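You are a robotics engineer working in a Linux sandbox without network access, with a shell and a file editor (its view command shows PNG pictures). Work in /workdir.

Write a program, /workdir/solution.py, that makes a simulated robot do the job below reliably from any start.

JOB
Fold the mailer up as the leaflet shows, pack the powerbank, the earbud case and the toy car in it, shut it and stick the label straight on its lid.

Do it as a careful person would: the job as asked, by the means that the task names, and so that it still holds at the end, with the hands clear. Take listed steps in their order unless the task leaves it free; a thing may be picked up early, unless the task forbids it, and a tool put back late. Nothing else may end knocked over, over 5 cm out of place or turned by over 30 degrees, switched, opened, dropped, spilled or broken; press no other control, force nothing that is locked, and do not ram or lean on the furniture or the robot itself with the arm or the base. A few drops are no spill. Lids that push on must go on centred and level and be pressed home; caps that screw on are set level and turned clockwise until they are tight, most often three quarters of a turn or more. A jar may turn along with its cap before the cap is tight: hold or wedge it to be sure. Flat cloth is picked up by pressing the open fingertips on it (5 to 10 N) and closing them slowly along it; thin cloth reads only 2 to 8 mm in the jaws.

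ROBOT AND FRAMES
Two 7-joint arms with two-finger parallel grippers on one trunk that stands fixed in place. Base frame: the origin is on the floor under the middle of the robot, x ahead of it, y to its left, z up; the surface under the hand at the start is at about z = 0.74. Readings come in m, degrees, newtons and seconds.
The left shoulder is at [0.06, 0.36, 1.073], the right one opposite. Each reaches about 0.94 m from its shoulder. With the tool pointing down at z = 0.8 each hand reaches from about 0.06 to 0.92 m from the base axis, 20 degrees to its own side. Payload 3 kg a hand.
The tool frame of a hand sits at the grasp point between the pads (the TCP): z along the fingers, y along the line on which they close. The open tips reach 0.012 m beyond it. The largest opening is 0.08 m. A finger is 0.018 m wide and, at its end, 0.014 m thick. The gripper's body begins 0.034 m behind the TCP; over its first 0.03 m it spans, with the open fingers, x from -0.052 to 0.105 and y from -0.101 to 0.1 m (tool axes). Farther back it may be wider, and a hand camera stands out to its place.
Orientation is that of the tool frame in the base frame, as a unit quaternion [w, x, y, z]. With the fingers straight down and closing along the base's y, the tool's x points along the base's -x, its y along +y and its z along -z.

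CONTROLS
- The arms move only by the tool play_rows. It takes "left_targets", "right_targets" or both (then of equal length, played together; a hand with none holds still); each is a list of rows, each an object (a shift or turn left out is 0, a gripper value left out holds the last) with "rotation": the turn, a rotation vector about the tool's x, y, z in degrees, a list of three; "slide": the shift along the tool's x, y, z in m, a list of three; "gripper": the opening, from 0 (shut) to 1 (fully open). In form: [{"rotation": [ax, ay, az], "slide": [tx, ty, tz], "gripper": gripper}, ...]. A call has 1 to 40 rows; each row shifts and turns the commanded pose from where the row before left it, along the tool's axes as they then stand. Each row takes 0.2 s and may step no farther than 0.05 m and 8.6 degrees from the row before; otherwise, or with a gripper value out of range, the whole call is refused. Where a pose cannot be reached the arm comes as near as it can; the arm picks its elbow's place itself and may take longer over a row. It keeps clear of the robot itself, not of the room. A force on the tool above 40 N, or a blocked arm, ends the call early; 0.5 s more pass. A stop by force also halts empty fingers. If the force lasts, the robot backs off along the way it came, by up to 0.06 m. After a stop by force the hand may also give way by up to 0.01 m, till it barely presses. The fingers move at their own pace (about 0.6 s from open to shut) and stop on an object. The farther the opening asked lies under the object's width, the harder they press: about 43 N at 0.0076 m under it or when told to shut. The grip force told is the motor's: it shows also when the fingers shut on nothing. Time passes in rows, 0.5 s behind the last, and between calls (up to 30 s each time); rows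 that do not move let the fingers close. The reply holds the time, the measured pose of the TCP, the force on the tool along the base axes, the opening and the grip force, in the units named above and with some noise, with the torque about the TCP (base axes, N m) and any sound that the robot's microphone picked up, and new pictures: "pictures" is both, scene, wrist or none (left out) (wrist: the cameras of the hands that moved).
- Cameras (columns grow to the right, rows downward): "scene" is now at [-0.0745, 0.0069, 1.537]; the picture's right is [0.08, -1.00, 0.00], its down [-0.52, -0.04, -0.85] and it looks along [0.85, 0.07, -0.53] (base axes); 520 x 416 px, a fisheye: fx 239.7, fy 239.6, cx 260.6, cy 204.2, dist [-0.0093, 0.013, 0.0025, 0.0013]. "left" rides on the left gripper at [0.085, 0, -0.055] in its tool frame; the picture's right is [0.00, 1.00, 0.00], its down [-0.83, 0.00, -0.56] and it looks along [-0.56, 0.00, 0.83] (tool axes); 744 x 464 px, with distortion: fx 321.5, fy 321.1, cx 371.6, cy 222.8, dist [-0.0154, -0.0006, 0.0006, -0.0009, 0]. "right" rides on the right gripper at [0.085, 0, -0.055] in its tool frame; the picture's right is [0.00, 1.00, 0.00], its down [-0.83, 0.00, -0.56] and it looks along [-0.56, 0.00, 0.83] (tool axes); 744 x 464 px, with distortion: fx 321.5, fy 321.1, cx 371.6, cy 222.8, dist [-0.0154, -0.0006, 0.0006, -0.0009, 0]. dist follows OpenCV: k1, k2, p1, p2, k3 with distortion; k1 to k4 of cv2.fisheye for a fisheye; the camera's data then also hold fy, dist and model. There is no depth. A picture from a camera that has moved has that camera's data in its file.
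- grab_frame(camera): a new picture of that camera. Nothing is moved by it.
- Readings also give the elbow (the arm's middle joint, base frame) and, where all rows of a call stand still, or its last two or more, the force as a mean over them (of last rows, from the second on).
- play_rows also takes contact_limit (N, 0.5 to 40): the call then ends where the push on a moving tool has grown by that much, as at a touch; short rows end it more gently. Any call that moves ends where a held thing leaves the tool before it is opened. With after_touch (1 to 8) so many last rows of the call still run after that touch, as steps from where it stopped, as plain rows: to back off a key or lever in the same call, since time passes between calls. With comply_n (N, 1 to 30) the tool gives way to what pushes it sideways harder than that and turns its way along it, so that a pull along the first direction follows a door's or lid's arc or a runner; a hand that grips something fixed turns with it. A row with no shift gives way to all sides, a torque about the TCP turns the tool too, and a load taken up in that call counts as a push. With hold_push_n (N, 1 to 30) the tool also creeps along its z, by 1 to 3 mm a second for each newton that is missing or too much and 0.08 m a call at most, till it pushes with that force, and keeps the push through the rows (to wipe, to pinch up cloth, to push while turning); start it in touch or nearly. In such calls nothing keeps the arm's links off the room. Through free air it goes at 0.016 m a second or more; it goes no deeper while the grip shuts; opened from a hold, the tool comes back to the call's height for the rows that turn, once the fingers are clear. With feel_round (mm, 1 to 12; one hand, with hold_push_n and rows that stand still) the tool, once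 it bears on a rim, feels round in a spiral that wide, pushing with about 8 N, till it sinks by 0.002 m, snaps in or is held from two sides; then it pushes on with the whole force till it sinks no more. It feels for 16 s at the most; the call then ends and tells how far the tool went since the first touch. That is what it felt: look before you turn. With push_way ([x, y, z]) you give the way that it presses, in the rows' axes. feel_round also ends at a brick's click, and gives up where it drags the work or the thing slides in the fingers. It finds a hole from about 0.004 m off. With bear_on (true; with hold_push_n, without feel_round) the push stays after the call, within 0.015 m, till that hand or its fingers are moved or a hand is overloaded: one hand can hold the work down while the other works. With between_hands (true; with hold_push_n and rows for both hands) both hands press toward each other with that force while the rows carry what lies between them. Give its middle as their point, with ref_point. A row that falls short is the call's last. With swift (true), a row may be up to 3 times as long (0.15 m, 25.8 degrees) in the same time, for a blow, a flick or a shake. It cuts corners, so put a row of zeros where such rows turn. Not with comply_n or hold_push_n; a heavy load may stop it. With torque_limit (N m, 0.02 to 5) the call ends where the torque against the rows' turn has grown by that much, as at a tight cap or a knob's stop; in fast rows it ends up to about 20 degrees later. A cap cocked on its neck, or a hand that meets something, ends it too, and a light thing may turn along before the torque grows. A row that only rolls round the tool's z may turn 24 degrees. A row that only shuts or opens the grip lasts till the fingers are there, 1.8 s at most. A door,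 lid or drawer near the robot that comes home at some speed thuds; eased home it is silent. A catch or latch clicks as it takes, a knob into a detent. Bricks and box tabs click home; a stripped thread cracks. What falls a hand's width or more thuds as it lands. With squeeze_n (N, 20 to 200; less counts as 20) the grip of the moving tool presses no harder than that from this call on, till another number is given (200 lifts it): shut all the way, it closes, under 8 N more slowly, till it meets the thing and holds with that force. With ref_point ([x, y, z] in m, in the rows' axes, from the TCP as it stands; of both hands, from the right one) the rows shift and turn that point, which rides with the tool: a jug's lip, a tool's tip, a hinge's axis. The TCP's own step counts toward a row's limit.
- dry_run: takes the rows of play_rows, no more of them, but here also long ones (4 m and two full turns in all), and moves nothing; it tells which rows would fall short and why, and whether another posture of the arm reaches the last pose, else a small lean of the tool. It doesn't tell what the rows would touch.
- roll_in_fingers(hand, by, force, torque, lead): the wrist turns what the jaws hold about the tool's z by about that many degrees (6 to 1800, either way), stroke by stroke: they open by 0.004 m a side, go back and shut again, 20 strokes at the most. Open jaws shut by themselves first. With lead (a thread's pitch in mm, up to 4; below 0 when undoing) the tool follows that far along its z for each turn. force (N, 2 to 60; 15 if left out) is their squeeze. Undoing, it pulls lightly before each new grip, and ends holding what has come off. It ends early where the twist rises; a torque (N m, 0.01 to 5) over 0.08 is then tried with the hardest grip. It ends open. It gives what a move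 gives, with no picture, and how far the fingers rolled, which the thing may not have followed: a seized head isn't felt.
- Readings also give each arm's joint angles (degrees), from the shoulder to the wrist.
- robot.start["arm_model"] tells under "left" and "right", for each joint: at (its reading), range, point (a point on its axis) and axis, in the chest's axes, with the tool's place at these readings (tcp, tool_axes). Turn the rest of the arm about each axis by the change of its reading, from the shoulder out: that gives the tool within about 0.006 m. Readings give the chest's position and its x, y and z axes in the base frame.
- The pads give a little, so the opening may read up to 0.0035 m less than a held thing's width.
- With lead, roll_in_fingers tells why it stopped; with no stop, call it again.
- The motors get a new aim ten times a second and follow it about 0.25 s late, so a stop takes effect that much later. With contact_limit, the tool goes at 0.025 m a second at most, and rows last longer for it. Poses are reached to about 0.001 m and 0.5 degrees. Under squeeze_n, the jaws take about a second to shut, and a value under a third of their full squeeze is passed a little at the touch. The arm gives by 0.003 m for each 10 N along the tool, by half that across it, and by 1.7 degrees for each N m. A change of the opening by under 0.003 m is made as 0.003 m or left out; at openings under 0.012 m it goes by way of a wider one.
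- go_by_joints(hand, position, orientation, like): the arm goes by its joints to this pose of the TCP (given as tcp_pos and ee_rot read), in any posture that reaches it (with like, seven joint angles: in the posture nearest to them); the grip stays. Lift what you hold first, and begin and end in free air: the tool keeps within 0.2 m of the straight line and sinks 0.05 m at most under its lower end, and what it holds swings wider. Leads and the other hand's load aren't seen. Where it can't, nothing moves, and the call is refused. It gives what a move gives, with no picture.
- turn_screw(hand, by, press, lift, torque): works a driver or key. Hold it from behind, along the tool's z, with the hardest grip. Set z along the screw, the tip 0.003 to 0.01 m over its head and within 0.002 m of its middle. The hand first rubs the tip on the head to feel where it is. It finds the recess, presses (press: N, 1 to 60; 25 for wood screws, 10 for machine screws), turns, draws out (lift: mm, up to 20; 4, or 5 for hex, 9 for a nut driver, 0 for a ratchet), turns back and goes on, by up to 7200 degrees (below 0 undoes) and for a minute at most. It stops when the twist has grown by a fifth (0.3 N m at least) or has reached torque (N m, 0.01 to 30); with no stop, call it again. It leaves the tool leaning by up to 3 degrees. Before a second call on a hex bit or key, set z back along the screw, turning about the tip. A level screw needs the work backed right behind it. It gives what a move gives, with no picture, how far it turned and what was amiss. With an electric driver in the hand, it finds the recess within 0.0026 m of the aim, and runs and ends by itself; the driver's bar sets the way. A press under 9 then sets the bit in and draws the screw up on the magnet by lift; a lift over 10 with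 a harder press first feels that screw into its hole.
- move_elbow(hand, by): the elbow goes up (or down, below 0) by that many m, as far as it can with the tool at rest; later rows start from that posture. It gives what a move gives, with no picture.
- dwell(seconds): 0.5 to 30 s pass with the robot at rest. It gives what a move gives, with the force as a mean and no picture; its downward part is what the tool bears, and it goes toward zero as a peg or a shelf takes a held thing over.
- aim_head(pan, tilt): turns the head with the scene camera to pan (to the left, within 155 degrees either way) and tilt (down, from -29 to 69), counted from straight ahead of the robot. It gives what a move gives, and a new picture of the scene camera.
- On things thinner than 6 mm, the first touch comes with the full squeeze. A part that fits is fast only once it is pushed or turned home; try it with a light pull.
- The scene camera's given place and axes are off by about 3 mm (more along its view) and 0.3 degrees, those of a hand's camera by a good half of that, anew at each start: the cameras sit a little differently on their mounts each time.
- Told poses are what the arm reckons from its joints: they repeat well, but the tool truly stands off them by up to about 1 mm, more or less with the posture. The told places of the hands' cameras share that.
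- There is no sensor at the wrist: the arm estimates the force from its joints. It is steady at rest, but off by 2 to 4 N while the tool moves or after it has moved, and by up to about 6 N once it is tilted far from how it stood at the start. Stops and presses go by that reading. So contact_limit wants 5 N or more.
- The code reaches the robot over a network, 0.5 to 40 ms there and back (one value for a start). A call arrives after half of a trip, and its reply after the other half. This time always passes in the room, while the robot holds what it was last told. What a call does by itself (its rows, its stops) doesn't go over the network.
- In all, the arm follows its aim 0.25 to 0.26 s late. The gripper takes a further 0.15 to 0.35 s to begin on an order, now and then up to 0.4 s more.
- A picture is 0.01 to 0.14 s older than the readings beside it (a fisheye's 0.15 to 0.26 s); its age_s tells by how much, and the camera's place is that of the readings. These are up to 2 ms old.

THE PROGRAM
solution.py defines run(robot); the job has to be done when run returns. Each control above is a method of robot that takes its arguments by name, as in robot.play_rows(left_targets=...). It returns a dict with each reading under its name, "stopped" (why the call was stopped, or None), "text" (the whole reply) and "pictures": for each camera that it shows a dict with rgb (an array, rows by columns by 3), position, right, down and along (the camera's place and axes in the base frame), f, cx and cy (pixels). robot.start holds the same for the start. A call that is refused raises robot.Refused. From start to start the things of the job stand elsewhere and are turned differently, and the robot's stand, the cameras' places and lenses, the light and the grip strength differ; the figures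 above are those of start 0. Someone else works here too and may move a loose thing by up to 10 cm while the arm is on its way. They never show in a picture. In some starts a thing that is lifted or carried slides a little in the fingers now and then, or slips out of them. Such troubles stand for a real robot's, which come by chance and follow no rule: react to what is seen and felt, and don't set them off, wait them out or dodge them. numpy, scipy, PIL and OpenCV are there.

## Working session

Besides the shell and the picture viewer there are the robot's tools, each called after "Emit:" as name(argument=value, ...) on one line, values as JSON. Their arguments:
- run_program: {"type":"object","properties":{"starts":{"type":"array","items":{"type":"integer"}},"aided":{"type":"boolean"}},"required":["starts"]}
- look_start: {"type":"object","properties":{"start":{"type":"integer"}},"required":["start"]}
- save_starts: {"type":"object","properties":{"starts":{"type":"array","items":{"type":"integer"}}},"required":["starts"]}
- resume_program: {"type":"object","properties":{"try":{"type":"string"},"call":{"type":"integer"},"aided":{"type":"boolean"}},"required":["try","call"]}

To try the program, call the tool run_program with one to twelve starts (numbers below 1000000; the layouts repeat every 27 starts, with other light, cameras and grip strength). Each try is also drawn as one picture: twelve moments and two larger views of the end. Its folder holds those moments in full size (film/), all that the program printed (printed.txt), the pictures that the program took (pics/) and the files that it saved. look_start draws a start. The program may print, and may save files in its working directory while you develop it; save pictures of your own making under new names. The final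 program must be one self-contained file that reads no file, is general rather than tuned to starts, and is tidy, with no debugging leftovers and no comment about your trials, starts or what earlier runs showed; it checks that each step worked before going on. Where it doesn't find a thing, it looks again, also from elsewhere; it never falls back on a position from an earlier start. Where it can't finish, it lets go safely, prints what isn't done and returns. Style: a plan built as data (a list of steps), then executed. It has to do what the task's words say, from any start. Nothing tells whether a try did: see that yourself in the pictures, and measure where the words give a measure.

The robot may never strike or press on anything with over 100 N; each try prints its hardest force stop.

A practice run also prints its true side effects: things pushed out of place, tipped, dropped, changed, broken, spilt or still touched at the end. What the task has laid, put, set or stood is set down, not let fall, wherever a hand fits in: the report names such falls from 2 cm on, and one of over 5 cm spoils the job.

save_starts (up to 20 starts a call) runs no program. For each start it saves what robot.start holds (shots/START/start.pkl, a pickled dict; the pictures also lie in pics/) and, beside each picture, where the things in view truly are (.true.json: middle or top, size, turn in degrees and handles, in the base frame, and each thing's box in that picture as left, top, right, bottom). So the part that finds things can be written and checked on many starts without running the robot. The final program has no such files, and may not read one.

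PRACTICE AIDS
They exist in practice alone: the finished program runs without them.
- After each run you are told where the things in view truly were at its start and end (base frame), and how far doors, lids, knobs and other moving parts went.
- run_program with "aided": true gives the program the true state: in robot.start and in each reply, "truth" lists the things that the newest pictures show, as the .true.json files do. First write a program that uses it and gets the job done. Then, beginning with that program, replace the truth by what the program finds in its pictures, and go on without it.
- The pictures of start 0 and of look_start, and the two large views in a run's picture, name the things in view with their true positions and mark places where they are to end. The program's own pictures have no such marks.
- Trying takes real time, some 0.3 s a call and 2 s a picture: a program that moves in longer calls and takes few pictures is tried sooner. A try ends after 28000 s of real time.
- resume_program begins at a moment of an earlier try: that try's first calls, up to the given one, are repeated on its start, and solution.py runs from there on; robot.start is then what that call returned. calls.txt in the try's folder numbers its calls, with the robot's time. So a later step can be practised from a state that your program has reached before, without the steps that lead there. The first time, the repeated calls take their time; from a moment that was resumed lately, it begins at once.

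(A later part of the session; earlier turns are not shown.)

```bash
cd /workdir && cat src/a_geometry.py src/b_motion.py
```

```text
"""Fold a card mailer, pack three things in it, shut it and stick a label on its lid.

Lengths are in mm and angles in degrees. Most moves are given in the mailer's frame: its origin lies on
the table under the middle of the base, u runs to the right, v toward the lid and w up. They are written
for the right hand and mirrored for the left one. PLAN, at the end of the file, lists the steps.
"""
import re
from collections import namedtuple
from contextlib import suppress
from functools import cached_property, partial
from itertools import product

import cv2
import numpy as np
from scipy.ndimage import binary_propagation, map_coordinates
from scipy.optimize import least_squares
from scipy.spatial.transform import Rotation

# ------------------------------------------------------------------------------------------ geometry

X, Y, Z = np.eye(3)
RIGHT, LEFT = 1, -1
BACK, FRONT = 1, -1
SIDE = {RIGHT: 'right', LEFT: 'left'}
END = {BACK: 'back', FRONT: 'front'}
TABLE = 740       # height of the table top
CARD = 2.8        # thickness of the card
MID = CARD / 2    # the creases turn about the middle of the card
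TIP = 12          # reach of the fingertips beyond the TCP
FINGER = 14       # thickness of a fingertip
OPEN = 80         # widest opening of the jaws
GIVE = 0.32       # what the arm gives along the tool for each newton


def sind(angle):
    return np.sin(np.radians(angle))


def cosd(angle):
    return np.cos(np.radians(angle))


def wrap(angle, period=360):
    return (angle + period / 2) % period - period / 2


def ramp(x, x0, x1, y0, y1):
    return float(np.interp(x, [x0, x1], [y0, y1]))


def sweep(start, end, step):
    """Evenly spaced values from start to end, at most step apart."""
    return np.linspace(start, end, int(np.ceil(abs(end - start) / step)) + 1)


def unit(vectors):
    return vectors / (np.linalg.norm(vectors, axis=-1, keepdims=True) + 1e-9)


def facing(vectors, ways):
    """The vectors, each reversed if it points against its way."""
    return vectors * np.sign((vectors * ways).sum(-1, keepdims=True))


def rot(axis, angle):
    return cv2.Rodrigues(np.radians(angle) * np.asarray(axis, float))[0]


class Pose:
    """A place p and axes R; for a tool also the opening of the jaws (None leaves it as it is)."""

    def __init__(self, p, R=np.eye(3), gap=None):
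        self.p, self.R, self.gap = np.array(p, float), R, gap

    def __mul__(self, inner):
        return Pose(self.outer(inner.p), self.R @ inner.R, inner.gap)

    def outer(self, points):
        """Points given in these axes, in the frame that the pose itself is given in."""
        return self.p + np.asarray(points, float) @ self.R.T

    def inner(self, points):
        return (np.asarray(points, float) - self.p) @ self.R

    def inverse(self):
        return Pose(-self.p @ self.R, self.R.T)

    def moved(self, shift):
        return Pose(self.p + shift, self.R, self.gap)

    def turned(self, pivot, axis, angle):
        turn = rot(axis, angle)
        return Pose(pivot + turn @ (self.p - pivot), turn @ self.R, self.gap)

    def opened(self, gap):
        return Pose(self.p, self.R, gap)

    def on_side(self, side):
        """The pose as it is for the right hand, or its mirror image for the left."""
        return Pose(self.p * (side, 1, 1), np.diag([side, 1, 1]) @ self.R @ np.diag([1, side, 1]), self.gap)

    def toward(self, goal, pace, turn=8):
        """Poses on the straight way to goal, at most pace mm and turn degrees apart."""
        twist = Rotation.from_matrix(self.R.T @ goal.R).as_rotvec(degrees=True)
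        count = max(1, int(np.ceil(max(np.linalg.norm(goal.p - self.p) / pace, np.linalg.norm(twist) / turn))))
        return [Pose(self.p + (goal.p - self.p) * k / count, self.R @ rot(twist, k / count), goal.gap)
                for k in range(1, count + 1)]

    @property
    def yaw(self):
        return np.degrees(np.arctan2(self.R[1, 0], self.R[0, 0]))


def on_table(x, y, yaw=-90):
    """A frame on the table top; at the usual yaw its u runs to the robot's right and its v away from it."""
    return Pose((x, y, TABLE), rot(Z, yaw))


def tool(point, yaw=0, lean=0, pitch=0, at=(0, 0, TIP), gap=None):
    """The pose that puts the tool's own point `at` on `point`.

    At yaw 0 the fingers point down and close along u with the camera in front; at 90 the camera is on the
    outer side. lean tips the top of the hand outward and pitch tips it away from the robot.
    """
    R = rot(X, -pitch) @ rot(Y, lean) @ rot(Z, yaw) @ np.array([[0., -1, 0], [-1, 0, 0], [0, 0, -1]])
    return Pose(point - R @ at, R, gap)


def pushing(point, way, yaw, lean, pitch, gap, finger=0):
    """The pose that puts the foremost corner along `way` of one fingertip (or of the shut pair) on `point`."""
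    corner = np.clip(4 * way @ tool(point, yaw, lean, pitch).R, -1, 1)
    middle, half = (finger * (gap + FINGER) / 2, FINGER / 2) if finger else (0, FINGER)
    return tool(point, yaw, lean, pitch, (9 * corner[0], middle + half * corner[1], TIP), gap)


# -------------------------------------------------------------------------------------------- motion

class Trouble(Exception):
    """Something did not go as planned."""


class Arms:
    """Turns poses in the base frame into the robot's calls and keeps the latest readings."""

    def __init__(self, robot):
        self.robot, self.reply = robot, robot.start
        self.aim, self.clicks = {}, 0
        self.aim_where_they_are()

    def measured(self, name):
        w, x, y, z = self.reply[name + '_ee_rot']
        return Pose(1000 * np.array(self.reply[name + '_tcp_pos']), Rotation.from_quat([x, y, z, w]).as_matrix())

    def aim_where_they_are(self):
        self.aim = {name: self.measured(name) for name in SIDE.values()}

    def rows(self, name, poses):
        rows = []
        for before, pose in zip([self.aim[name]] + poses, poses):
            step = before.inverse() * pose
            rows.append({'slide': (step.p / 1000).tolist(),
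                         'rotation': Rotation.from_matrix(step.R).as_rotvec(degrees=True).tolist()})
            if pose.gap is not None:
                rows[-1]['gripper'] = float(np.clip(pose.gap / OPEN, 0, 1))
        return rows

    def send(self, control, **arguments):
        try:
            self.reply = control(**arguments)
        except self.robot.Refused as refusal:
            raise Trouble(str(refusal)) from refusal
        self.clicks += self.reply['text'].count('click')

    def play(self, paths, **options):
        """Play one pose a row for each named hand. Tells whether a touch that was asked for ended the move."""
        interruptions = 0
        while any(paths.values()):
            part = {name: poses[:40] for name, poses in paths.items()}
            rows = {name + '_targets': self.rows(name, poses) for name, poses in part.items()}
            self.send(self.robot.play_rows, **rows, **options)
            stopped = self.reply['stopped']
            if not stopped and 'out of reach' not in self.reply['text']:
                self.aim.update({name: poses[-1].opened(None) for name, poses in part.items()})
                paths = {name: poses[40:] for name, poses in paths.items()}
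                continue
            aims, interruptions = self.aim, interruptions + 1
            self.aim_where_they_are()
            if stopped and 'as much as was asked' in stopped:
                return True
            # Card that snaps off a finger is reported like a knock or a lost load, and does no harm.
            if not stopped or interruptions > (4 if 'left the tool' in stopped else 'passed its limit' in stopped):
                raise Trouble(stopped or 'a pose is out of reach')
            played = int(re.search(r'row (\d+)', stopped).group(1)) - 1
            paths = {name: poses[played:] for name, poses in paths.items()}
            self.take_up_again({name: paths.get(name, [aim])[0] for name, aim in aims.items()}, paths, stopped)
        return False

    def take_up_again(self, aims, moving, stopped):
        """After a stop, ease first the holding hand and then the moving one back to where they were meant to be."""
        for name in sorted(aims, key=lambda name: name in moving):
            distance = np.linalg.norm(aims[name].p - self.aim[name].p)
            if distance > 14 and 'passed its limit' in stopped:
                raise Trouble(stopped)
            rows = self.rows(name, self.aim[name].toward(aims[name], max(1.2, distance / 20)))
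            self.send(self.robot.play_rows, **{name + '_targets': rows})
            self.aim[name] = aims[name].opened(None)
            if self.reply['stopped']:
                self.aim_where_they_are()
                raise Trouble(self.reply['stopped'])

    def swing(self, name, pose, posture):
        """Go to the pose by the joints, in the posture nearest to the given one."""
        x, y, z, w = Rotation.from_matrix(pose.R).as_quat().tolist()
        self.send(self.robot.go_by_joints, hand=name, position=(pose.p / 1000).tolist(), orientation=[w, x, y, z],
                  like=[float(angle) for angle in posture])
        self.aim[name] = pose.opened(None)
        if self.reply['stopped']:
            self.aim_where_they_are()
            raise Trouble(self.reply['stopped'])


class Hand:
    """One hand working in a frame; its poses are mirrored if it is the left one."""

    def __init__(self, arms, side, frame):
        self.arms, self.side, self.frame, self.name = arms, side, frame, SIDE[side]

    def in_base(self, pose):
        return self.frame * pose.on_side(self.side)

    @property
    def aim(self):
        return (self.frame.inverse() * self.arms.aim[self.name]).on_side(self.side)

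    @property
    def measured(self):
        return (self.frame.inverse() * self.arms.measured(self.name)).on_side(self.side)

    @property
    def width(self):
        return 1000 * self.arms.reply[self.name + '_width']

    @property
    def twist(self):
        """How far the upper arm or the forearm is wound away from its easy posture."""
        joints = self.arms.reply[self.name + '_joint angles']
        return max(abs(joints[2]), abs(joints[4]) - 35)

    def path(self, poses, pace):
        rows = [self.aim]
        for pose in poses:
            rows += rows[-1].toward(pose, pace)
        return [self.in_base(pose) for pose in rows[1:]]

    def go(self, *poses, pace=40, **options):
        """Move through the poses at no more than pace mm a row."""
        return self.arms.play({self.name: self.path(poses, pace)}, **options)

    def follow(self, pose_at, values, pace=40):
        self.go(*map(pose_at, values), pace=pace)

    def can_reach(self, poses):
        rows = self.arms.rows(self.name, self.path(poses, 20))
        return 'every row is in reach' in self.arms.robot.dry_run(**{self.name + '_targets': rows})['text']

    def swing(self, pose, posture):
        self.arms.swing(self.name, self.in_base(pose), posture)

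    def rise(self, height, pace=20):
        self.go(self.aim.moved(height * Z), pace=pace)

    def grip(self, gap):
        self.go(self.aim.opened(gap))

    def pinch(self, thinnest=0.8, thickest=6):
        """Shut the jaws and make sure that they have met something of the right thickness."""
        self.grip(0)
        if not thinnest <= self.width <= thickest:
            raise Trouble(f'the {self.name} jaws closed to {self.width:.1f} mm')


def together(hands, routes, pace=40):
    """Move both hands at once, each through its own poses; the one that is done first waits."""
    paths = {hand.name: hand.path(route, pace) for hand, route in zip(hands, routes)}
    count = max(map(len, paths.values()))
    hands[0].arms.play({name: path + path[-1:] * (count - len(path)) for name, path in paths.items()})
```

```bash
cd /workdir && cat src/c_vision.py src/d_mailer.py
```

```text
# -------------------------------------------------------------------------------------------- seeing

Block = namedtuple('Block', 'name colour size rounding')
POWERBANK = Block('powerbank', 'white', (36, 78, 21), 5)
EARBUD_CASE = Block('earbud case', 'pink', (44, 58, 23), 9)
TOY_CAR = Block('toy car', 'red', (27, 70, 19), 7)
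THINGS = (POWERBANK, EARBUD_CASE, TOY_CAR)
LABEL = Block('label', 'white', (62, 86, 0), 0)
FEEDER_TOP = 75
FINGER_IN_VIEW = np.array([(0.34, 0.27), (0.6, 0.27), (1.1, 0.8), (0.7, 0.8), (0.34, 0.52)])


def rectangle(u0, u1, v0, v1):
    return np.array([(u0, v0, 0), (u1, v0, 0), (u1, v1, 0), (u0, v1, 0)], float)


def along_outline(corners, spacing):
    """Points spread along a closed outline, and the direction of the outline at each."""
    points, ways = [], []
    for a, b in zip(corners, np.roll(corners, -1, 0)):
        length = np.linalg.norm(b - a)
        count = max(1, round(length / spacing))
        points += [a + (b - a) * (k + 0.5) / count for k in range(count)]
        ways += [(b - a) / length] * count
    return np.array(points), np.array(ways)


def tints(rgb):
    """How red, how blue and how bright each pixel is, on a log scale."""
    r, g, b = np.moveaxis(np.log(rgb + 8), -1, 0)
    return np.stack([r - g, b - g, np.log(rgb.mean(-1) + 8)], -1)


def wood_colour(rgb):
    tint = tints(rgb)
    woody = np.all((tint > (0.05, -0.7, 4.2)) & (tint < (0.36, -0.13, 5.6)), -1)
    return np.median(rgb[woody], 0) if woody.any() else np.array([172., 144, 104])


def colour_masks(rgb):
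    """Masks of the colours that matter, judged against the table's wood so that a colour cast drops out."""
    red, blue, bright = np.moveaxis(tints(rgb) - tints(wood_colour(rgb)), -1, 0)
    masks = {'wood': (abs(red) < 0.13) & (blue < 0.12) & (bright > -0.9),
             'teal': red < -0.6,
             'white': (blue > 0.12) & (abs(red + 0.17) < 0.2) & (bright > -0.5),
             'pink': (blue > 0.18) & (abs(red - 0.4) < 0.3),
             'red': binary_propagation((red > 0.9) & (bright > -1.2), mask=red > 0.4),
             'gloss': (blue > 0.12) & (red > -0.37) & (bright > -0.3),
             'dark': (bright < -0.75) & (abs(red + 0.3) < 0.3)}
    return {name: (mask & rgb.any(-1)).astype(np.uint8) for name, mask in masks.items()}


class Picture:
    """A picture with the place and lens of its camera."""

    def __init__(self, camera, data, mount):
        self.camera, self.data, self.mount, self.rgb = camera, data, mount, data['rgb'].astype(np.float32)
        axes = np.stack([data['right'], data['down'], data['along']], 1)
        self.told = Pose(1000 * np.array(data['position']), Rotation.from_matrix(axes).as_matrix())

    @property
    def pose(self):
        return self.told * self.mount

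    @cached_property
    def votes(self):
        """How much each pixel speaks for or against showing the mailer or what lies in it."""
        masks = colour_masks(cv2.GaussianBlur(self.rgb, (0, 0), 0.6))
        enclosed = cv2.morphologyEx(masks['teal'], cv2.MORPH_CLOSE, np.ones((61, 61), np.uint8)) > masks['wood']
        return np.where(masks['teal'], 1.0, enclosed - 1.0) * self.in_view

    @cached_property
    def tealness(self):
        """A mix of the colours that is near zero on wood, white and the card's cut edges."""
        return cv2.GaussianBlur(np.maximum(self.rgb / wood_colour(self.rgb) @ (-126, 170, -44), -5), (0, 0), 0.7)

    @cached_property
    def in_view(self):
        """Mask of the pixels that the open fingers do not hide."""
        mask = np.ones(self.rgb.shape[:2], np.uint8)
        for side in SIDE if self.camera != 'scene' else ():
            finger = FINGER_IN_VIEW * (side, 1) * self.data['f'] + (self.data['cx'], self.data['cy'])
            cv2.fillConvexPoly(mask, finger.astype(np.int32), 0)
        return mask

    def painted(self, outlines, coarse):
        mask = np.zeros(self.rgb[::coarse, ::coarse].shape[:2], np.uint8)
        pixels = np.round(16 / coarse * np.clip(self.project(np.vstack(outlines)), -4000, 4000)).astype(np.int32)
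        for corners in np.split(pixels, np.cumsum([len(outline) for outline in outlines[:-1]])):
            cv2.fillConvexPoly(mask, corners, 1, shift=4)
        return mask

    def project(self, points):
        x, y, z = np.moveaxis(self.pose.inner(points), -1, 0)
        k = self.data['dist']
        if self.data['model'] == 'fisheye':
            radius = np.hypot(x, y) + 1e-9
            angle = np.arctan2(radius, z)
            scale = angle * np.polyval([*k[3::-1], 1], angle ** 2) / radius
            x, y = x * scale, y * scale
        else:
            x, y = x / np.maximum(z, 1), y / np.maximum(z, 1)
            r2 = np.minimum(x * x + y * y, 4)
            scale = np.polyval([k[4], k[1], k[0], 1], r2) + 2 * np.clip(k[2] * y + k[3] * x, -0.02, 0.02)
            x, y = x * scale + k[3] * r2, y * scale + k[2] * r2
        return np.stack([self.data['f'] * x + self.data['cx'], self.data['fy'] * y + self.data['cy']], -1)


class Eyes:
    def __init__(self, robot):
        self.robot = robot
        self.mounts = {name: Pose((0, 0, 0)) for name in ('scene', 'left', 'right')}

    def face_table(self):
        self.robot.aim_head(pan=8, tilt=48)

    def picture(self, camera):
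        return Picture(camera, self.robot.grab_frame(camera=camera)['pictures'][camera], self.mounts[camera])


class TopView:
    """A picture redrawn as a map of a level plane `height` above the table: columns are x, rows are y."""

    def __init__(self, picture, middle=(620, 100), half=(480, 820), cell=4, height=0):
        self.picture, self.cell, self.height = picture, cell, height
        self.corner = np.array(middle[:2], float) - half
        cells = np.stack(np.meshgrid(*[np.arange(2 * h // cell + 1) for h in half]), -1)
        pixels = picture.project(np.insert(self.places(cells), 2, TABLE + height, -1)).astype(np.float32)
        self.rgb = cv2.remap(cv2.GaussianBlur(picture.rgb, (0, 0), 0.6), pixels, None, cv2.INTER_LINEAR)
        self.masks = colour_masks(self.rgb)

    def places(self, cells):
        return self.corner + cells * self.cell

    def cells(self, points):
        return np.round((np.asarray(points)[..., :2] - self.corner) / self.cell).astype(np.int32)

    def without_slivers(self, mask, width):
        size = 2 * round(width / self.cell / 2) + 1
        return cv2.morphologyEx(mask, cv2.MORPH_OPEN, cv2.getStructuringElement(cv2.MORPH_ELLIPSE, (size, size)))

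    def painted(self, outlines):
        mask = np.zeros(self.rgb.shape[:2], np.uint8)
        for outline in outlines:
            cv2.fillPoly(mask, [self.cells(outline)], 1)
        return mask

    def outlines(self, mask):
        return [self.places(c[:, 0]) for c in cv2.findContours(mask, cv2.RETR_EXTERNAL, cv2.CHAIN_APPROX_NONE)[0]]

    def patches(self, colour, width):
        """Outlines of the patches of a colour, with and without their gloss; parts under that width are cut off."""
        plain = self.masks[colour]
        glossy = binary_propagation(self.without_slivers(plain, width / 2), mask=plain | self.masks['gloss'])
        return [outline for mask in (plain, glossy.astype(np.uint8))
                for outline in self.outlines(self.without_slivers(self.painted(self.outlines(mask)), width))]

    def distances(self, mask):
        """For each cell the distance to the mask; below zero inside it."""
        return self.cell * (cv2.distanceTransform(1 - mask, cv2.DIST_L2, 5) - cv2.distanceTransform(mask, cv2.DIST_L2, 5))

    def read(self, grid, points):
        columns, rows = np.moveaxis(self.cells(points), -1, 0)
        return grid[np.clip(rows, 0, grid.shape[0] - 1), np.clip(columns, 0, grid.shape[1] - 1)]


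def fit_block(view, outline, block):
    """The frame (v along its length) in which the block best shows this outline, and the misfit in mm."""
    ways = np.array([(cosd(a), sind(a)) for a in range(0, 360, 10)])
    seen, middle = (outline @ ways.T).max(0), np.append(outline.mean(0), TABLE + view.height)
    corners = (np.array(block.size) / 2 - block.rounding) * (np.indices((2, 2, 2)).reshape(3, -1).T * 2 - 1)
    eye, fits = view.picture.pose.p, []
    for yaw in range(-180, 0):
        rays = Pose(middle, rot(Z, yaw)).outer(corners) - eye
        shadow = eye + rays * (middle[2] - eye[2]) / rays[:, 2:]
        excess = seen - (shadow[:, :2] @ ways.T).max(0) - block.rounding
        shift = 2 * excess @ ways / len(ways)
        excess -= ways @ shift
        fits.append((excess.std(), abs(excess.mean()), *(middle[:2] + shift), yaw))
    uneven, oversize, *place = min(fits)
    return on_table(*place), uneven + oversize / 2


def find_block(picture, block, floor=0, **window):
    """Where a block lies on a level `floor` above the table, or None if the picture doesn't show it."""
    view = TopView(picture, height=floor + block.size[2] / 2, **window)
    width, length = block.size[:2]
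    ring = along_outline(rectangle(-width / 2 - 22, width / 2 + 22, -length / 2 - 22, length / 2 + 22), 5)[0]
    ground, share = (view.masks['dark'], 0.2) if floor == FEEDER_TOP else (view.masks['wood'] | view.masks['teal'], 0.45)
    best, least = None, 5 + view.cell / 2
    for outline in view.patches(block.colour, width / 3):
        frame, misfit = fit_block(view, outline, block)
        if misfit < least and view.read(ground, frame.outer(ring)).mean() > share:
            best, least = frame, misfit
    return best


def sample(mask, pixels):
    return map_coordinates(mask, pixels.T[::-1], order=0)


def falling_edges(image, pixels, normals, reach):
    """How far along each normal the image falls most steeply, and how steeply."""
    offsets = np.arange(-reach - 1, reach + 1.1, 0.25)
    samples = pixels[:, None] + offsets[:, None] * normals[:, None]
    profiles = map_coordinates(image, [samples[..., 1], samples[..., 0]], order=1, mode='nearest')
    falls, offsets = profiles[:, :-8] - profiles[:, 8:], offsets[4:-4]
    best = (falls * (1 - 0.3 * abs(offsets) / reach)).argmax(1)
    steepest = falls[np.arange(len(best)), best]
    weights = np.maximum(falls - 0.6 * steepest[:, None], 0) * (abs(offsets - offsets[best, None]) < 2) + 1e-9
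    return weights @ offsets / weights.sum(1), np.where(abs(offsets[best]) < reach, steepest, 0)


def image_normals(picture, points, ways):
    """Pixels of points on edges, and unit normals of those edges in the picture."""
    pixels = picture.project(points)
    return pixels, unit(picture.project(points + ways) - pixels)[:, ::-1] * (1, -1)


def refine_label(picture, frame, reaches=(5, 3), hanging=False):
    """Fit the label's outline, from a frame in its middle, to its edges. Gives None if they are not there.

    The label may shift and turn in its own plane; one that hangs in the fingers may also droop.
    """
    def placed(fit):
        return frame * Pose((fit[0], fit[1], 0), rot(Z, fit[2])).turned(-27 * Y, X, fit[3] * hanging)

    def misses(fit):
        across = ((picture.project(placed(fit).outer(points)) - pixels) * normals).sum(1)
        return np.append((across - offsets) * (falls > 8), 0.05 * fit)

    points, ways = along_outline(rectangle(-31, 31, -43, 43), 3)
    white, fit = cv2.GaussianBlur(picture.rgb.min(2), (0, 0), 0.8), np.zeros(4)
    for reach in reaches:
        pixels, normals = image_normals(picture, placed(fit).outer(points), ways @ placed(fit).R.T)
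        normals = facing(normals, pixels - pixels.mean(0))
        offsets, falls = falling_edges(white, pixels, normals, reach)
        fit = least_squares(misses, fit, loss='cauchy', f_scale=reach / 4).x
    return placed(fit) if np.mean((abs(misses(fit)[:-4]) < 1.5) & (falls > 8)) > 0.45 else None


# -------------------------------------------------------------------------------- seeing the mailer

Panel = namedtuple('Panel', 'name parent pivot axis outline')
Rim = namedtuple('Rim', 'points ways outward creased')


def list_panels():
    """The panels of the flat blank. Each folds up about `axis` through `pivot`; the base may tip over its back edge."""
    def shape(corners, side=1, end=1):
        return np.array([(side * u, end * v, 0) for u, v in corners], float)

    ear = [(100, 62), (155, 62), (155, 103.5), (130, 116.5), (100, 119)]
    wing = [(92, 126), (106, 130), (119, 136), (130, 145), (139, 156), (144, 166), (146, 175), (146, 212), (92, 230)]
    flap = [(87, 236.5), (87, 273.5), (81, 287.5), (67, 293.5)]
    panels = [Panel('base', None, 59 * Y, -X, rectangle(-103, 103, -59, 59))]
    for end, name in END.items():
        panels += [Panel(f'{name} wall', 'base', 59 * end * Y, end * X, rectangle(-100, 100, 59 * end, 122 * end))]
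        panels += [Panel(f'{SIDE[side]} {name} ear', f'{name} wall', 100 * side * X, -side * Y, shape(ear, side, end))
                   for side in SIDE]
    panels += [Panel('lid', 'back wall', 122 * Y, X, rectangle(-92, 92, 122, 236.5)),
               Panel('tuck flap', 'lid', 236.5 * Y, X, np.vstack([shape(flap), shape(flap[::-1], LEFT)]))]
    for side, name in SIDE.items():
        out, axis = side * X, -side * Y
        panels += [
            Panel(f'{name} lid wing', 'lid', 92 * out, axis, shape(wing, side)),
            Panel(f'{name} outer wall', 'base', 103 * out, axis, rectangle(103 * side, 166 * side, -60.5, 60.5)),
            Panel(f'{name} wall top', f'{name} outer wall', 166 * out, axis, rectangle(166 * side, 173 * side, -56, 56)),
            Panel(f'{name} inner wall', f'{name} wall top', 173 * out, axis,
                  shape([(173, -56), (234, -53), (234, 53), (173, 56)], side))]
    return panels


def covers(panel, points):
    """Which of these points of the flat blank lie on the panel."""
    sides = np.cross(np.roll(panel.outline, -1, 0) - panel.outline, points[:, None] - panel.outline)[..., 2]
    return (sides > 0).all(1) | (sides < 0).all(1)


def rim_of(panel):
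    points, ways = along_outline(panel.outline, 7)
    outward = facing(np.cross(ways, Z), points - panel.outline.mean(0))
    return Rim(points, ways, outward, np.any([covers(other, points + 0.7 * outward) for other in PANELS], 0))


PANELS = list_panels()
RIMS = [rim_of(panel) for panel in PANELS]
CREASES = [panel.name for panel in PANELS]


def find_blank(picture):
    """Roughly where the flat blank lies, or None."""
    view, reach = TopView(picture, cell=8, half=(640, 800)), 40
    teal, fits = view.masks['teal'].astype(np.float32), []
    for yaw in range(-180, 180, 2):
        stamp = np.zeros((2 * reach + 1, 2 * reach + 1), np.float32)
        for panel in PANELS:
            corners = (panel.outline @ rot(Z, yaw).T)[:, :2] / view.cell + reach
            cv2.fillConvexPoly(stamp, np.round(16 * corners).astype(np.int32), 1, shift=4)
        _, match, _, corner = cv2.minMaxLoc(cv2.matchTemplate(teal, stamp, cv2.TM_CCOEFF_NORMED))
        fits.append((match, *view.places(np.array(corner) + reach), yaw))
    match, *place = max(fits)
    return on_table(*place) if match > 0.75 else None


def panel_poses(shape):
    """Where each panel is. A shape is an array of the mailer's x, y and yaw and the angles of all creases."""
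    poses = {None: on_table(*shape[:3]).moved(MID * Z)}
    for panel, angle in zip(PANELS, shape[3:]):
        poses[panel.name] = poses[panel.parent] * Pose((0, 0, 0)).turned(panel.pivot, panel.axis, angle)
    return [poses[name] for name in CREASES]


def movable(shape):
    """Which numbers of a shape a fit may change: flat creases stay flat."""
    return [index for index, value in enumerate(shape) if index < 3 or value]


def silhouette(picture, poses, coarse=1):
    return picture.painted([pose.outer(panel.outline) for panel, pose in zip(PANELS, poses)], coarse)


def match_silhouette(pictures, shapes, stiffness):
    """Starting from the best of these shapes, shift and bend the mailer until it covers what is teal."""
    def worth(shape):
        poses = panel_poses(shape)
        return sum((silhouette(picture, poses, 3) * vote).sum() for picture, vote in zip(pictures, votes))

    votes = [picture.votes[::3, ::3] for picture in pictures]
    shape = max(shapes, key=worth)
    best, units = worth(shape), np.diag([1, 1, 0.4] + [1] * len(CREASES))
    rounds = [(range(3), step) for step in (48, 16, 6, 16, 6)]
    for indices, step in rounds + [(movable(shape), step) for step in (5, 2, 5, 14, 40, 14, 5, 2)]:
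        for index, sign in product(indices, (1, -1)):
            while True:
                trial = shape + sign * step * units[index]
                trial[3:] = np.clip(trial[3:], 0, 175)
                value = worth(trial)
                if value <= best + stiffness[index] * (12 + step):
                    break
                shape, best = trial, value
    return shape


def expected_edges(picture, poses):
    """Points at which the picture should turn from teal to another colour: panel, place on it, pixel and normal."""
    eye, card, edges = picture.pose.p, silhouette(picture, poses), []
    for index, (pose, rim) in enumerate(zip(poses, RIMS)):
        sight = unit(pose.inner(eye) - rim.points)
        across = facing(unit(np.cross(rim.ways, sight)), rim.outward)
        places = rim.points + MID * np.where(rim.creased[:, None], across, np.sign(sight[:, 2:]) * Z)
        pixels, normals = image_normals(picture, pose.outer(places), rim.ways @ pose.R.T)
        normals = facing(normals, picture.project(pose.outer(places + across)) - pixels)
        cut_shows = ~rim.creased & ((sight * rim.outward).sum(1) > 0.38)
        keep = ((sample(card, pixels + 3 * normals) == 0) | cut_shows) & (abs(sight[:, 2]) > 0.1)
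        keep &= (sample(card, pixels - 3 * normals) > 0) & (sample(picture.in_view, pixels) > 0)
        edges.append([part[keep] for part in (np.full(len(keep), index), places, pixels, normals, pose.outer(places))])
    *edges, points = map(np.concatenate, zip(*edges))
    keep = np.ones(len(points), bool)
    for panel, pose in zip(PANELS, poses):
        start, rays = pose.inner(points), unit(eye - points) @ pose.R
        distance = -start[:, 2] / (rays[:, 2] + 1e-9)
        keep &= (distance < 1) | ~covers(panel, start + distance[:, None] * rays)
    return [part[keep] for part in edges]


def match_edges(pictures, shape, stiffness, calibrate=False):
    """Refine a shape on the edges in the pictures. Gives it with the share of edges that are where they should be.

    With `calibrate`, the seats of the cameras on the hands are fitted as well.
    """
    def unpack(fit):
        if calibrate:
            for picture in pictures:
                seat = fit[len(free):].reshape(2, 6)[int(picture.camera == 'right')]
                picture.mount = Pose(seat[:3], rot(seat[3:], 0.1))
        return shape + fit[:len(free)] @ np.eye(len(shape))[free]

    def misses(fit):
        poses = panel_poses(unpack(fit))
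        p, R = np.array([pose.p for pose in poses]), np.array([pose.R for pose in poses])
        return np.concatenate([
            ((picture.project(p[index] + np.einsum('nij,nj->ni', R[index], places)) - pixels) * normals).sum(1)
            for picture, index, places, pixels, normals in found])

    def cost(fit, scale):
        miss = misses(fit)
        return np.append(np.sign(miss) * scale * np.sqrt(np.log1p((miss / scale) ** 2)), weights * fit)

    free = movable(shape)
    weights = np.append(0.25 * stiffness[free] + 0.01, [1.5] * 12 * calibrate)
    fit = np.zeros(len(weights))
    for reach in (9, 5, 2.5, 2):
        poses, found, expected = panel_poses(unpack(fit)), [], 1
        for picture in pictures:
            index, places, pixels, normals = expected_edges(picture, poses)
            image = cv2.GaussianBlur(40.0 * (picture.votes > 0), (0, 0), 1) if reach > 3 else picture.tealness
            offsets, falls = falling_edges(image, pixels, normals, reach)
            found.append([picture] + [part[falls > 6] for part in (index, places, pixels + offsets[:, None] * normals, normals)])
            expected += len(index)
        fit = least_squares(cost, fit, args=(reach / 3,), max_nfev=12, x_scale='jac').x
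    return unpack(fit), (abs(misses(fit)) < 1.5).sum() / max(expected, 40)
```

```bash
cd /workdir && cat src/d_room.py src/e_job.py src/e_prepare.py
```

```text
# ------------------------------------------------------------------------------- room on the table

def zone(right, left=None):
    """An area round the mailer, from the (u, v) corners of its two halves, listed from front to back."""
    return np.array([(u, v, 0) for u, v in right] + [(-u, v, 0) for u, v in (left or right)[::-1]], float)


BLANK = zone([(155, -122), (160, -62), (237, -54), (237, 54), (160, 62), (146, 215), (85, 293)])
BACK_FOLD_ZONE = zone([(325, -122), (325, 25), (248, 30), (248, 102), (146, 215), (85, 293)],
                      [(250, -122), (250, 305), (110, 330), (70, 293)])
WORK_ZONE = zone([(353, -185), (383, -85), (353, 15), (313, 22), (304, 105), (238, 112), (238, 190), (100, 216)])
LOW_WORK_ZONE = zone([(345, -190), (345, 15), (305, 90), (255, 175), (200, 280), (85, 293)])
MIDDLE_OF_BLANK = Pose((0, 20, 0))


class Room:
    """A map of the table top: its front edge, what stands on it for good, and the places to work at."""

    def __init__(self, picture, blank, things, label):
        self.view = view = TopView(picture)
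        wood = view.masks['wood']
        across = slice(*view.cells([(0, -400), (0, 400)])[:, 1])
        shade = np.median(np.log(view.rgb[across, :, 1] + 1), 0)
        first = np.argmax((wood | view.masks['teal'])[across].mean(0) > 0.8)
        self.edge = view.corner[0] + view.cell * (first - 2 + np.argmax(np.gradient(shade)[first - 2:first + 10]))
        self.top = view.painted([rectangle(self.edge, 2000, -2000, 2000)])
        loose = view.distances(view.painted([blank.outer(BLANK)]) | self.taken_by(things)) < 24
        fixed = view.without_slivers(self.top & (1 - wood) & ~loose, 16)
        self.clearance = view.distances(fixed | view.painted([label.outer(rectangle(-60, 60, -20, 98)),
                                                              label.outer(rectangle(-31, 31, -43, 43))]))
        nearest = self.edge + 78
        self.at_edge = self.place_for(BLANK, (max(self.edge + 90, 400), 20), nearest, self.edge + 102)
        self.for_back_fold = self.place_for(BACK_FOLD_ZONE, (480, 40), max(nearest, 400), 560)
        self.for_work = self.place_for(WORK_ZONE, (520, 20), max(nearest, 510), max(nearest, 530))

    def taken_by(self, things):
        return self.view.painted([frame.outer(rectangle(-0.5, 0.5, -0.5, 0.5) * thing.size)
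                                  for thing, frame in things.items()])

    def place_for(self, area, wish, nearest, farthest):
        """The mailer's frame nearest to the wish at which this area round it is free."""
        points = np.vstack([along_outline(area * size, 10)[0] for size in (1, 0.8, 0.6)])

        def worth(frame):
            free = self.view.read(self.clearance, frame.outer(points)).min()
            return min(free, 14) - 0.1 * np.linalg.norm(frame.p[:2] - wish)

        return max((on_table(x, y) for x in sweep(nearest, farthest, 6) for y in sweep(0, 216, 6)), key=worth)

    def route(self, blank, things):
        """Frames, a few mm apart, through which the flat blank slides to the table's edge without touching anything."""
        def leg(a, b):
            count = int(np.hypot(np.linalg.norm((b - a)[:2]), 2.1 * (b - a)[2]) / 3.5)
            return list(np.linspace(a, b, count + 2)[1:])

        def worth(places):
            free = [self.view.read(clearance, (on_table(*place) * back).outer(rim)).min() for place in places[::3]]
            return -np.square(np.minimum(free, 24) - 24).sum() / 20 - len(places)

        clearance = np.minimum(self.clearance, self.view.distances(self.taken_by(things))) if things else self.clearance
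        rim, back = along_outline(BLANK, 15)[0], MIDDLE_OF_BLANK.inverse()
        goal = np.array([*(self.at_edge * MIDDLE_OF_BLANK).p[:2], -90])
        start = np.array([*(blank * MIDDLE_OF_BLANK).p[:2], wrap(blank.yaw + 90) - 90])
        options = [leg(start, goal)] if abs(start[2] - goal[2]) < 60 else []
        for spot in [start[:2]] + [(self.edge + x, y) for x in (130, 170, 210) for y in range(-40, 181, 40)]:
            before, after = np.array([*spot, start[2]]), np.array([*spot, goal[2]])
            options.append(leg(start, before) + leg(before, after) + leg(after, goal))
        return [on_table(*place) * back for place in max(options, key=worth)]

    def needed(self, blank):
        """Distances from all that the blank and the low parts of the hands will sweep over."""
        areas = [frame.outer(BLANK) for frame in self.route(blank, {})[::3]]
        for a, b in ((self.at_edge, self.for_back_fold), (self.for_back_fold, self.for_work)):
            areas += [frame.outer(BLANK) for frame in a.toward(b, 15)]
        areas += [self.for_back_fold.outer(rectangle(-200, 0, 0, 280)), self.for_work.outer(LOW_WORK_ZONE)]
        return self.view.distances(self.view.painted(areas))

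    def spot_aside(self, frame, needed, others):
        """The nearest free spot within the left hand's easy reach at which a thing is out of the way."""
        places = self.view.places(np.indices(needed.shape)[::-1].transpose(1, 2, 0))
        reach = np.linalg.norm(places - (60, 360), axis=-1)
        spare = np.min([needed - 60, self.clearance - 90, places[..., 0] - self.edge - 60, reach - 340, 740 - reach,
                        self.view.distances(self.taken_by(others)) - 62], 0)
        worth = np.minimum(spare, 0) - 0.02 * np.linalg.norm(places - frame.p[:2], axis=-1)
        return on_table(*places[np.unravel_index(worth.argmax(), worth.shape)])


# ------------------------------------------------------------------------------- the state of the job

HIGH_POSTURE = (0, -15, 0, 130, 0, 65, 0)
VIEW_POSTURE = (20, -15, 0, 155, 25, 35, -85)


class Job:
    """What is known of the table and the mailer, and the means to look again."""

    def __init__(self, robot):
        self.arms, self.eyes = Arms(robot), Eyes(robot)
        self.room = self.box = self.label = self.held_label = None
        self.angles = dict.fromkeys(CREASES, 0.0)
        self.limits = dict.fromkeys(CREASES, (-4, 12))
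        self.things = {}

    def hand(self, side, frame=None):
        return Hand(self.arms, side, frame or self.box)

    def hands(self, side, frame=None):
        """The hand of this side and the other one."""
        return self.hand(side, frame), self.hand(-side, frame)

    @property
    def lid_tilt(self):
        return self.angles['back wall'] + self.angles['lid'] - 90

    def raise_hands(self, ahead=0):
        """Bring both hands high up, out of the head camera's view of the table."""
        hands = self.hands(RIGHT, on_table(480, 0))
        together(hands, [[Pose((*hand.aim.p[:2], max(hand.aim.p[2], 280)), hand.aim.R),
                          tool((360 - ahead / 2, ahead, 420 - ahead / 2), gap=OPEN)] for hand in hands])
        for hand in hands:
            if hand.twist > 20:
                hand.swing(hand.aim, HIGH_POSTURE)

    def let_go(self):
        """Release any card that the jaws hold and back both hands out the way they point."""
        hands = self.hands(RIGHT, on_table(480, 0))
        for hand in hands:
            with suppress(Trouble):
                if 1.5 < hand.width < 20:
                    hand.grip(hand.width + 16)
        for hand in hands:
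            with suppress(Trouble):
                hand.go(hand.aim * Pose(-50 * Z), pace=5)

    def onlookers(self):
        """Both hands, in a square frame at the mailer that is not too close to the robot."""
        return self.hands(RIGHT, on_table(max(self.box.p[0], 480), self.box.p[1]))

    def step_back(self, tall):
        """Bring the hands to both sides of the mailer, from where their cameras see it, with the elbows up."""
        hands = self.onlookers()
        view = tool((215, -25, 250), 80, 10, gap=OPEN) if tall else tool((215, -25, 190), 80, 18, gap=OPEN)
        routes = []
        for hand in hands:
            u, v, w = hand.aim.p
            route = [Pose((u, v, max(w, 150)), hand.aim.R), Pose((max(u, 200), max(v, 0), max(w, 150)), hand.aim.R)]
            if hand.twist > 85:
                hand.go(*route, tool((300, 0, 340), 30))
                hand.swing(hand.aim, HIGH_POSTURE)
                route = []
            routes.append(route + [view])
        together(hands, routes)
        for hand in hands:
            if hand.twist > 20:
                hand.swing(hand.aim, VIEW_POSTURE)

    def look(self, expected=None):
        """Measure where the mailer lies and how its creases stand; `expected` holds those that have moved."""
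        guess, moved = {**self.angles, **(expected or {})}, list(expected or ())
        for attempt in range(3):
            self.step_back(tall=guess['back wall'] > 75 and guess['lid'] < 60)
            before = self.box
            if self.measure(guess, moved) and np.linalg.norm(self.box.p - before.p) < 50:
                return
            self.raise_hands(85 * attempt)
            self.measure(guess, moved, ('scene', 'left', 'right'))
        raise Trouble('the mailer cannot be made out')

    def measure(self, guess, moved=(), cameras=('left', 'right'), earlier=()):
        """Fit the mailer to new pictures and tell whether it fits. With earlier ones, the cameras are fitted too."""
        pictures = [*map(self.eyes.picture, cameras), *earlier]
        shapes = [np.array([*self.box.p[:2], self.box.yaw, *angles.values()]) for angles in (guess, self.angles)]
        stiffness = np.array([0, 0, 0] + [0.5 if name in moved else 80 / np.ptp(self.limits[name]) for name in CREASES])
        shape, share = match_edges(pictures, match_silhouette(pictures, shapes, stiffness), stiffness, bool(earlier))
        if share > 0.55:
            self.box, self.angles = on_table(*shape[:3]), dict(zip(CREASES, shape[3:]))
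            self.eyes.mounts.update({picture.camera: picture.mount for picture in pictures})
        return share > 0.55

    def search(self, find, what):
        """Look for something with each camera, then again from high up and from farther ahead."""
        for ahead in (None, 0, 170):
            if ahead is not None:
                self.raise_hands(ahead)
            for camera in ('scene', 'left', 'right'):
                found = find(self.eyes.picture(camera))
                if found:
                    return found
        raise Trouble(f'the {what} is not to be seen')

    def find(self, block, floor=0):
        return self.search(partial(find_block, block=block, floor=floor), block.name)


# ------------------------------------------------------------------------------ preparing the table

CARRY = 110                                           # height of the fingertips on the way with a thing
GRIP_HEIGHT = {POWERBANK: 10, EARBUD_CASE: 10, TOY_CAR: 9}


def survey(job):
    """Find everything and map the table."""
    job.raise_hands()
    job.eyes.face_table()
    picture = job.eyes.picture('scene')
    job.box = find_blank(picture) or job.search(find_blank, 'mailer')
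    job.label = find_block(picture, LABEL, FEEDER_TOP) or job.find(LABEL, FEEDER_TOP)
    job.things = {thing: find_block(picture, thing) or job.find(thing) for thing in THINGS}
    job.room = Room(picture, job.box, job.things, job.label)


def take_thing(job, thing):
    """Pick a thing up with the left hand, after a close look at where it lies now. Gives that hand."""
    width = thing.size[0]
    for viewpoint in ((0, 0, 75), (0, 20, 75), (25, 0, 95), (-25, 30, 95), (0, -20, 110), (0, 0, 75)):
        hand = job.hand(LEFT, job.things[thing])
        hand.go(tool(CARRY * Z, gap=OPEN), tool(viewpoint))
        seen = find_block(job.eyes.picture('left'), thing, middle=hand.frame.p, half=(170, 170), cell=1)
        job.things[thing] = seen or job.find(thing)
        if not seen or np.linalg.norm(seen.p - hand.frame.p) > 30:
            continue
        hand.frame = on_table(*seen.p[:2], hand.frame.yaw + wrap(seen.yaw - hand.frame.yaw, 180))
        hand.go(tool(36 * Z, gap=width + 16), pace=10)
        if not hand.go(tool(GRIP_HEIGHT[thing] * Z), pace=3, contact_limit=8):
            hand.grip(0)
            hand.rise(12, pace=6)
            if holds(hand, thing):
                return hand
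            hand.rise(-12, pace=4)
            hand.grip(width + 16)
        hand.rise(60)
    raise Trouble(f'the {thing.name} could not be picked up')


def holds(hand, thing):
    return abs(hand.width - thing.size[0]) < 7


def set_down(hand, thing, point):
    hand.go(tool(point), pace=3, contact_limit=8)
    hand.grip(thing.size[0] + 6)
    hand.go(tool((*point[:2], CARRY)), pace=20)


def carry(job, thing, frame, route):
    """Take a thing along a route of fingertip places in the frame and let go of it at the last one."""
    for _ in range(4):
        hand = take_thing(job, thing)
        source = hand.frame
        try:
            hand.go(tool(route[0][2] * Z), pace=20)
            hand.frame = frame
            for point in route[:-1]:
                if holds(hand, thing):
                    hand.go(tool(point), pace=30)
        except Trouble:
            hand.frame = source
            hand.go(Pose((*hand.aim.p[:2], CARRY + TIP), hand.aim.R), tool(CARRY * Z), tool(24 * Z), pace=20)
            set_down(hand, thing, (GRIP_HEIGHT[thing] + 1) * Z)
            raise
        if holds(hand, thing):
            set_down(hand, thing, route[-1])
            return
        hand.go(Pose((*hand.aim.p[:2], CARRY), hand.aim.R, OPEN))
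        if is_packed(job, thing):
            return
        job.things[thing] = job.find(thing)
    raise Trouble(f'the {thing.name} keeps slipping out of the fingers')


def clear_work_area(job):
    """Set aside those things that the blank or the hands would run into."""
    needed = job.room.needed(job.box)

    def room_left(thing):
        return job.room.view.read(needed, job.things[thing].outer(rectangle(-0.5, 0.5, -0.5, 0.5) * thing.size)).min()

    for thing in sorted(THINGS, key=room_left, reverse=True):
        if room_left(thing) < 15:
            others = {other: frame for other, frame in job.things.items() if other != thing}
            spot = job.room.spot_aside(job.things[thing], needed, others)
            carry(job, thing, spot, [(0, 0, 48), (0, 0, 24), (0, 0, GRIP_HEIGHT[thing] + 1)])
            job.things[thing] = spot
    job.look()


def drag_blank(job, route):
    """Press on the flat blank with both hands and draw it through the frames of the route."""
    def pressing(height):
        return tool((118, 0, CARD + height), 90, gap=0)

    middle, turn = job.box * MIDDLE_OF_BLANK, wrap(route[-1].yaw - job.box.yaw)
    stance = job.box.inverse() * on_table(*middle.p[:2], -90 - turn / 2)
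    hands = job.hands(RIGHT, job.box * stance)
    together(hands, [[pressing(90), pressing(20)]] * 2)
    together(hands, [[pressing(4)]] * 2, pace=8)
    together(hands, [[pressing(-7 * GIVE)]] * 2, pace=1.2)
    with suppress(Trouble):
        job.arms.play({hand.name: [frame * stance * hand.aim.on_side(hand.side) for frame in route] for hand in hands})
    reached = job.arms.aim['right'] * (stance * pressing(0)).inverse()
    job.box = on_table(*reached.p[:2], reached.yaw)
    together(hands, [[hand.aim.moved(10 * Z)] for hand in hands], pace=3)


def square_blank(job):
    """Slide and turn the blank until it lies square with its front wall over the table's edge."""
    for _ in range(6):
        off = job.room.at_edge.inverse() * job.box
        if abs(off.p[0]) < 20 and abs(off.p[1]) < 7 and abs(off.yaw) < 4:
            return
        route = job.room.route(job.box, job.things)
        stroke = abs(off.yaw) / np.ceil(abs(off.yaw) / 70 + 1e-6) + 0.1
        drag_blank(job, [frame for frame in route if abs(wrap(frame.yaw - job.box.yaw)) <= stroke])
        job.look()
    raise Trouble('the blank does not follow the hands')


def calibrate_cameras(job):
    """Find how the cameras sit on the hands, from pictures of the flat blank taken from several sides."""
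    pictures = []
    for view in (tool((200, 60, 150), 135, 5), tool((190, -25, 110), 80, 10), tool((165, -70, 170), 15)):
        pictures += map(job.eyes.picture, SIDE.values())
        together(job.onlookers(), [[view]] * 2)
    if not job.measure(job.angles, earlier=pictures):
        raise Trouble('the pictures of the blank do not agree')
```

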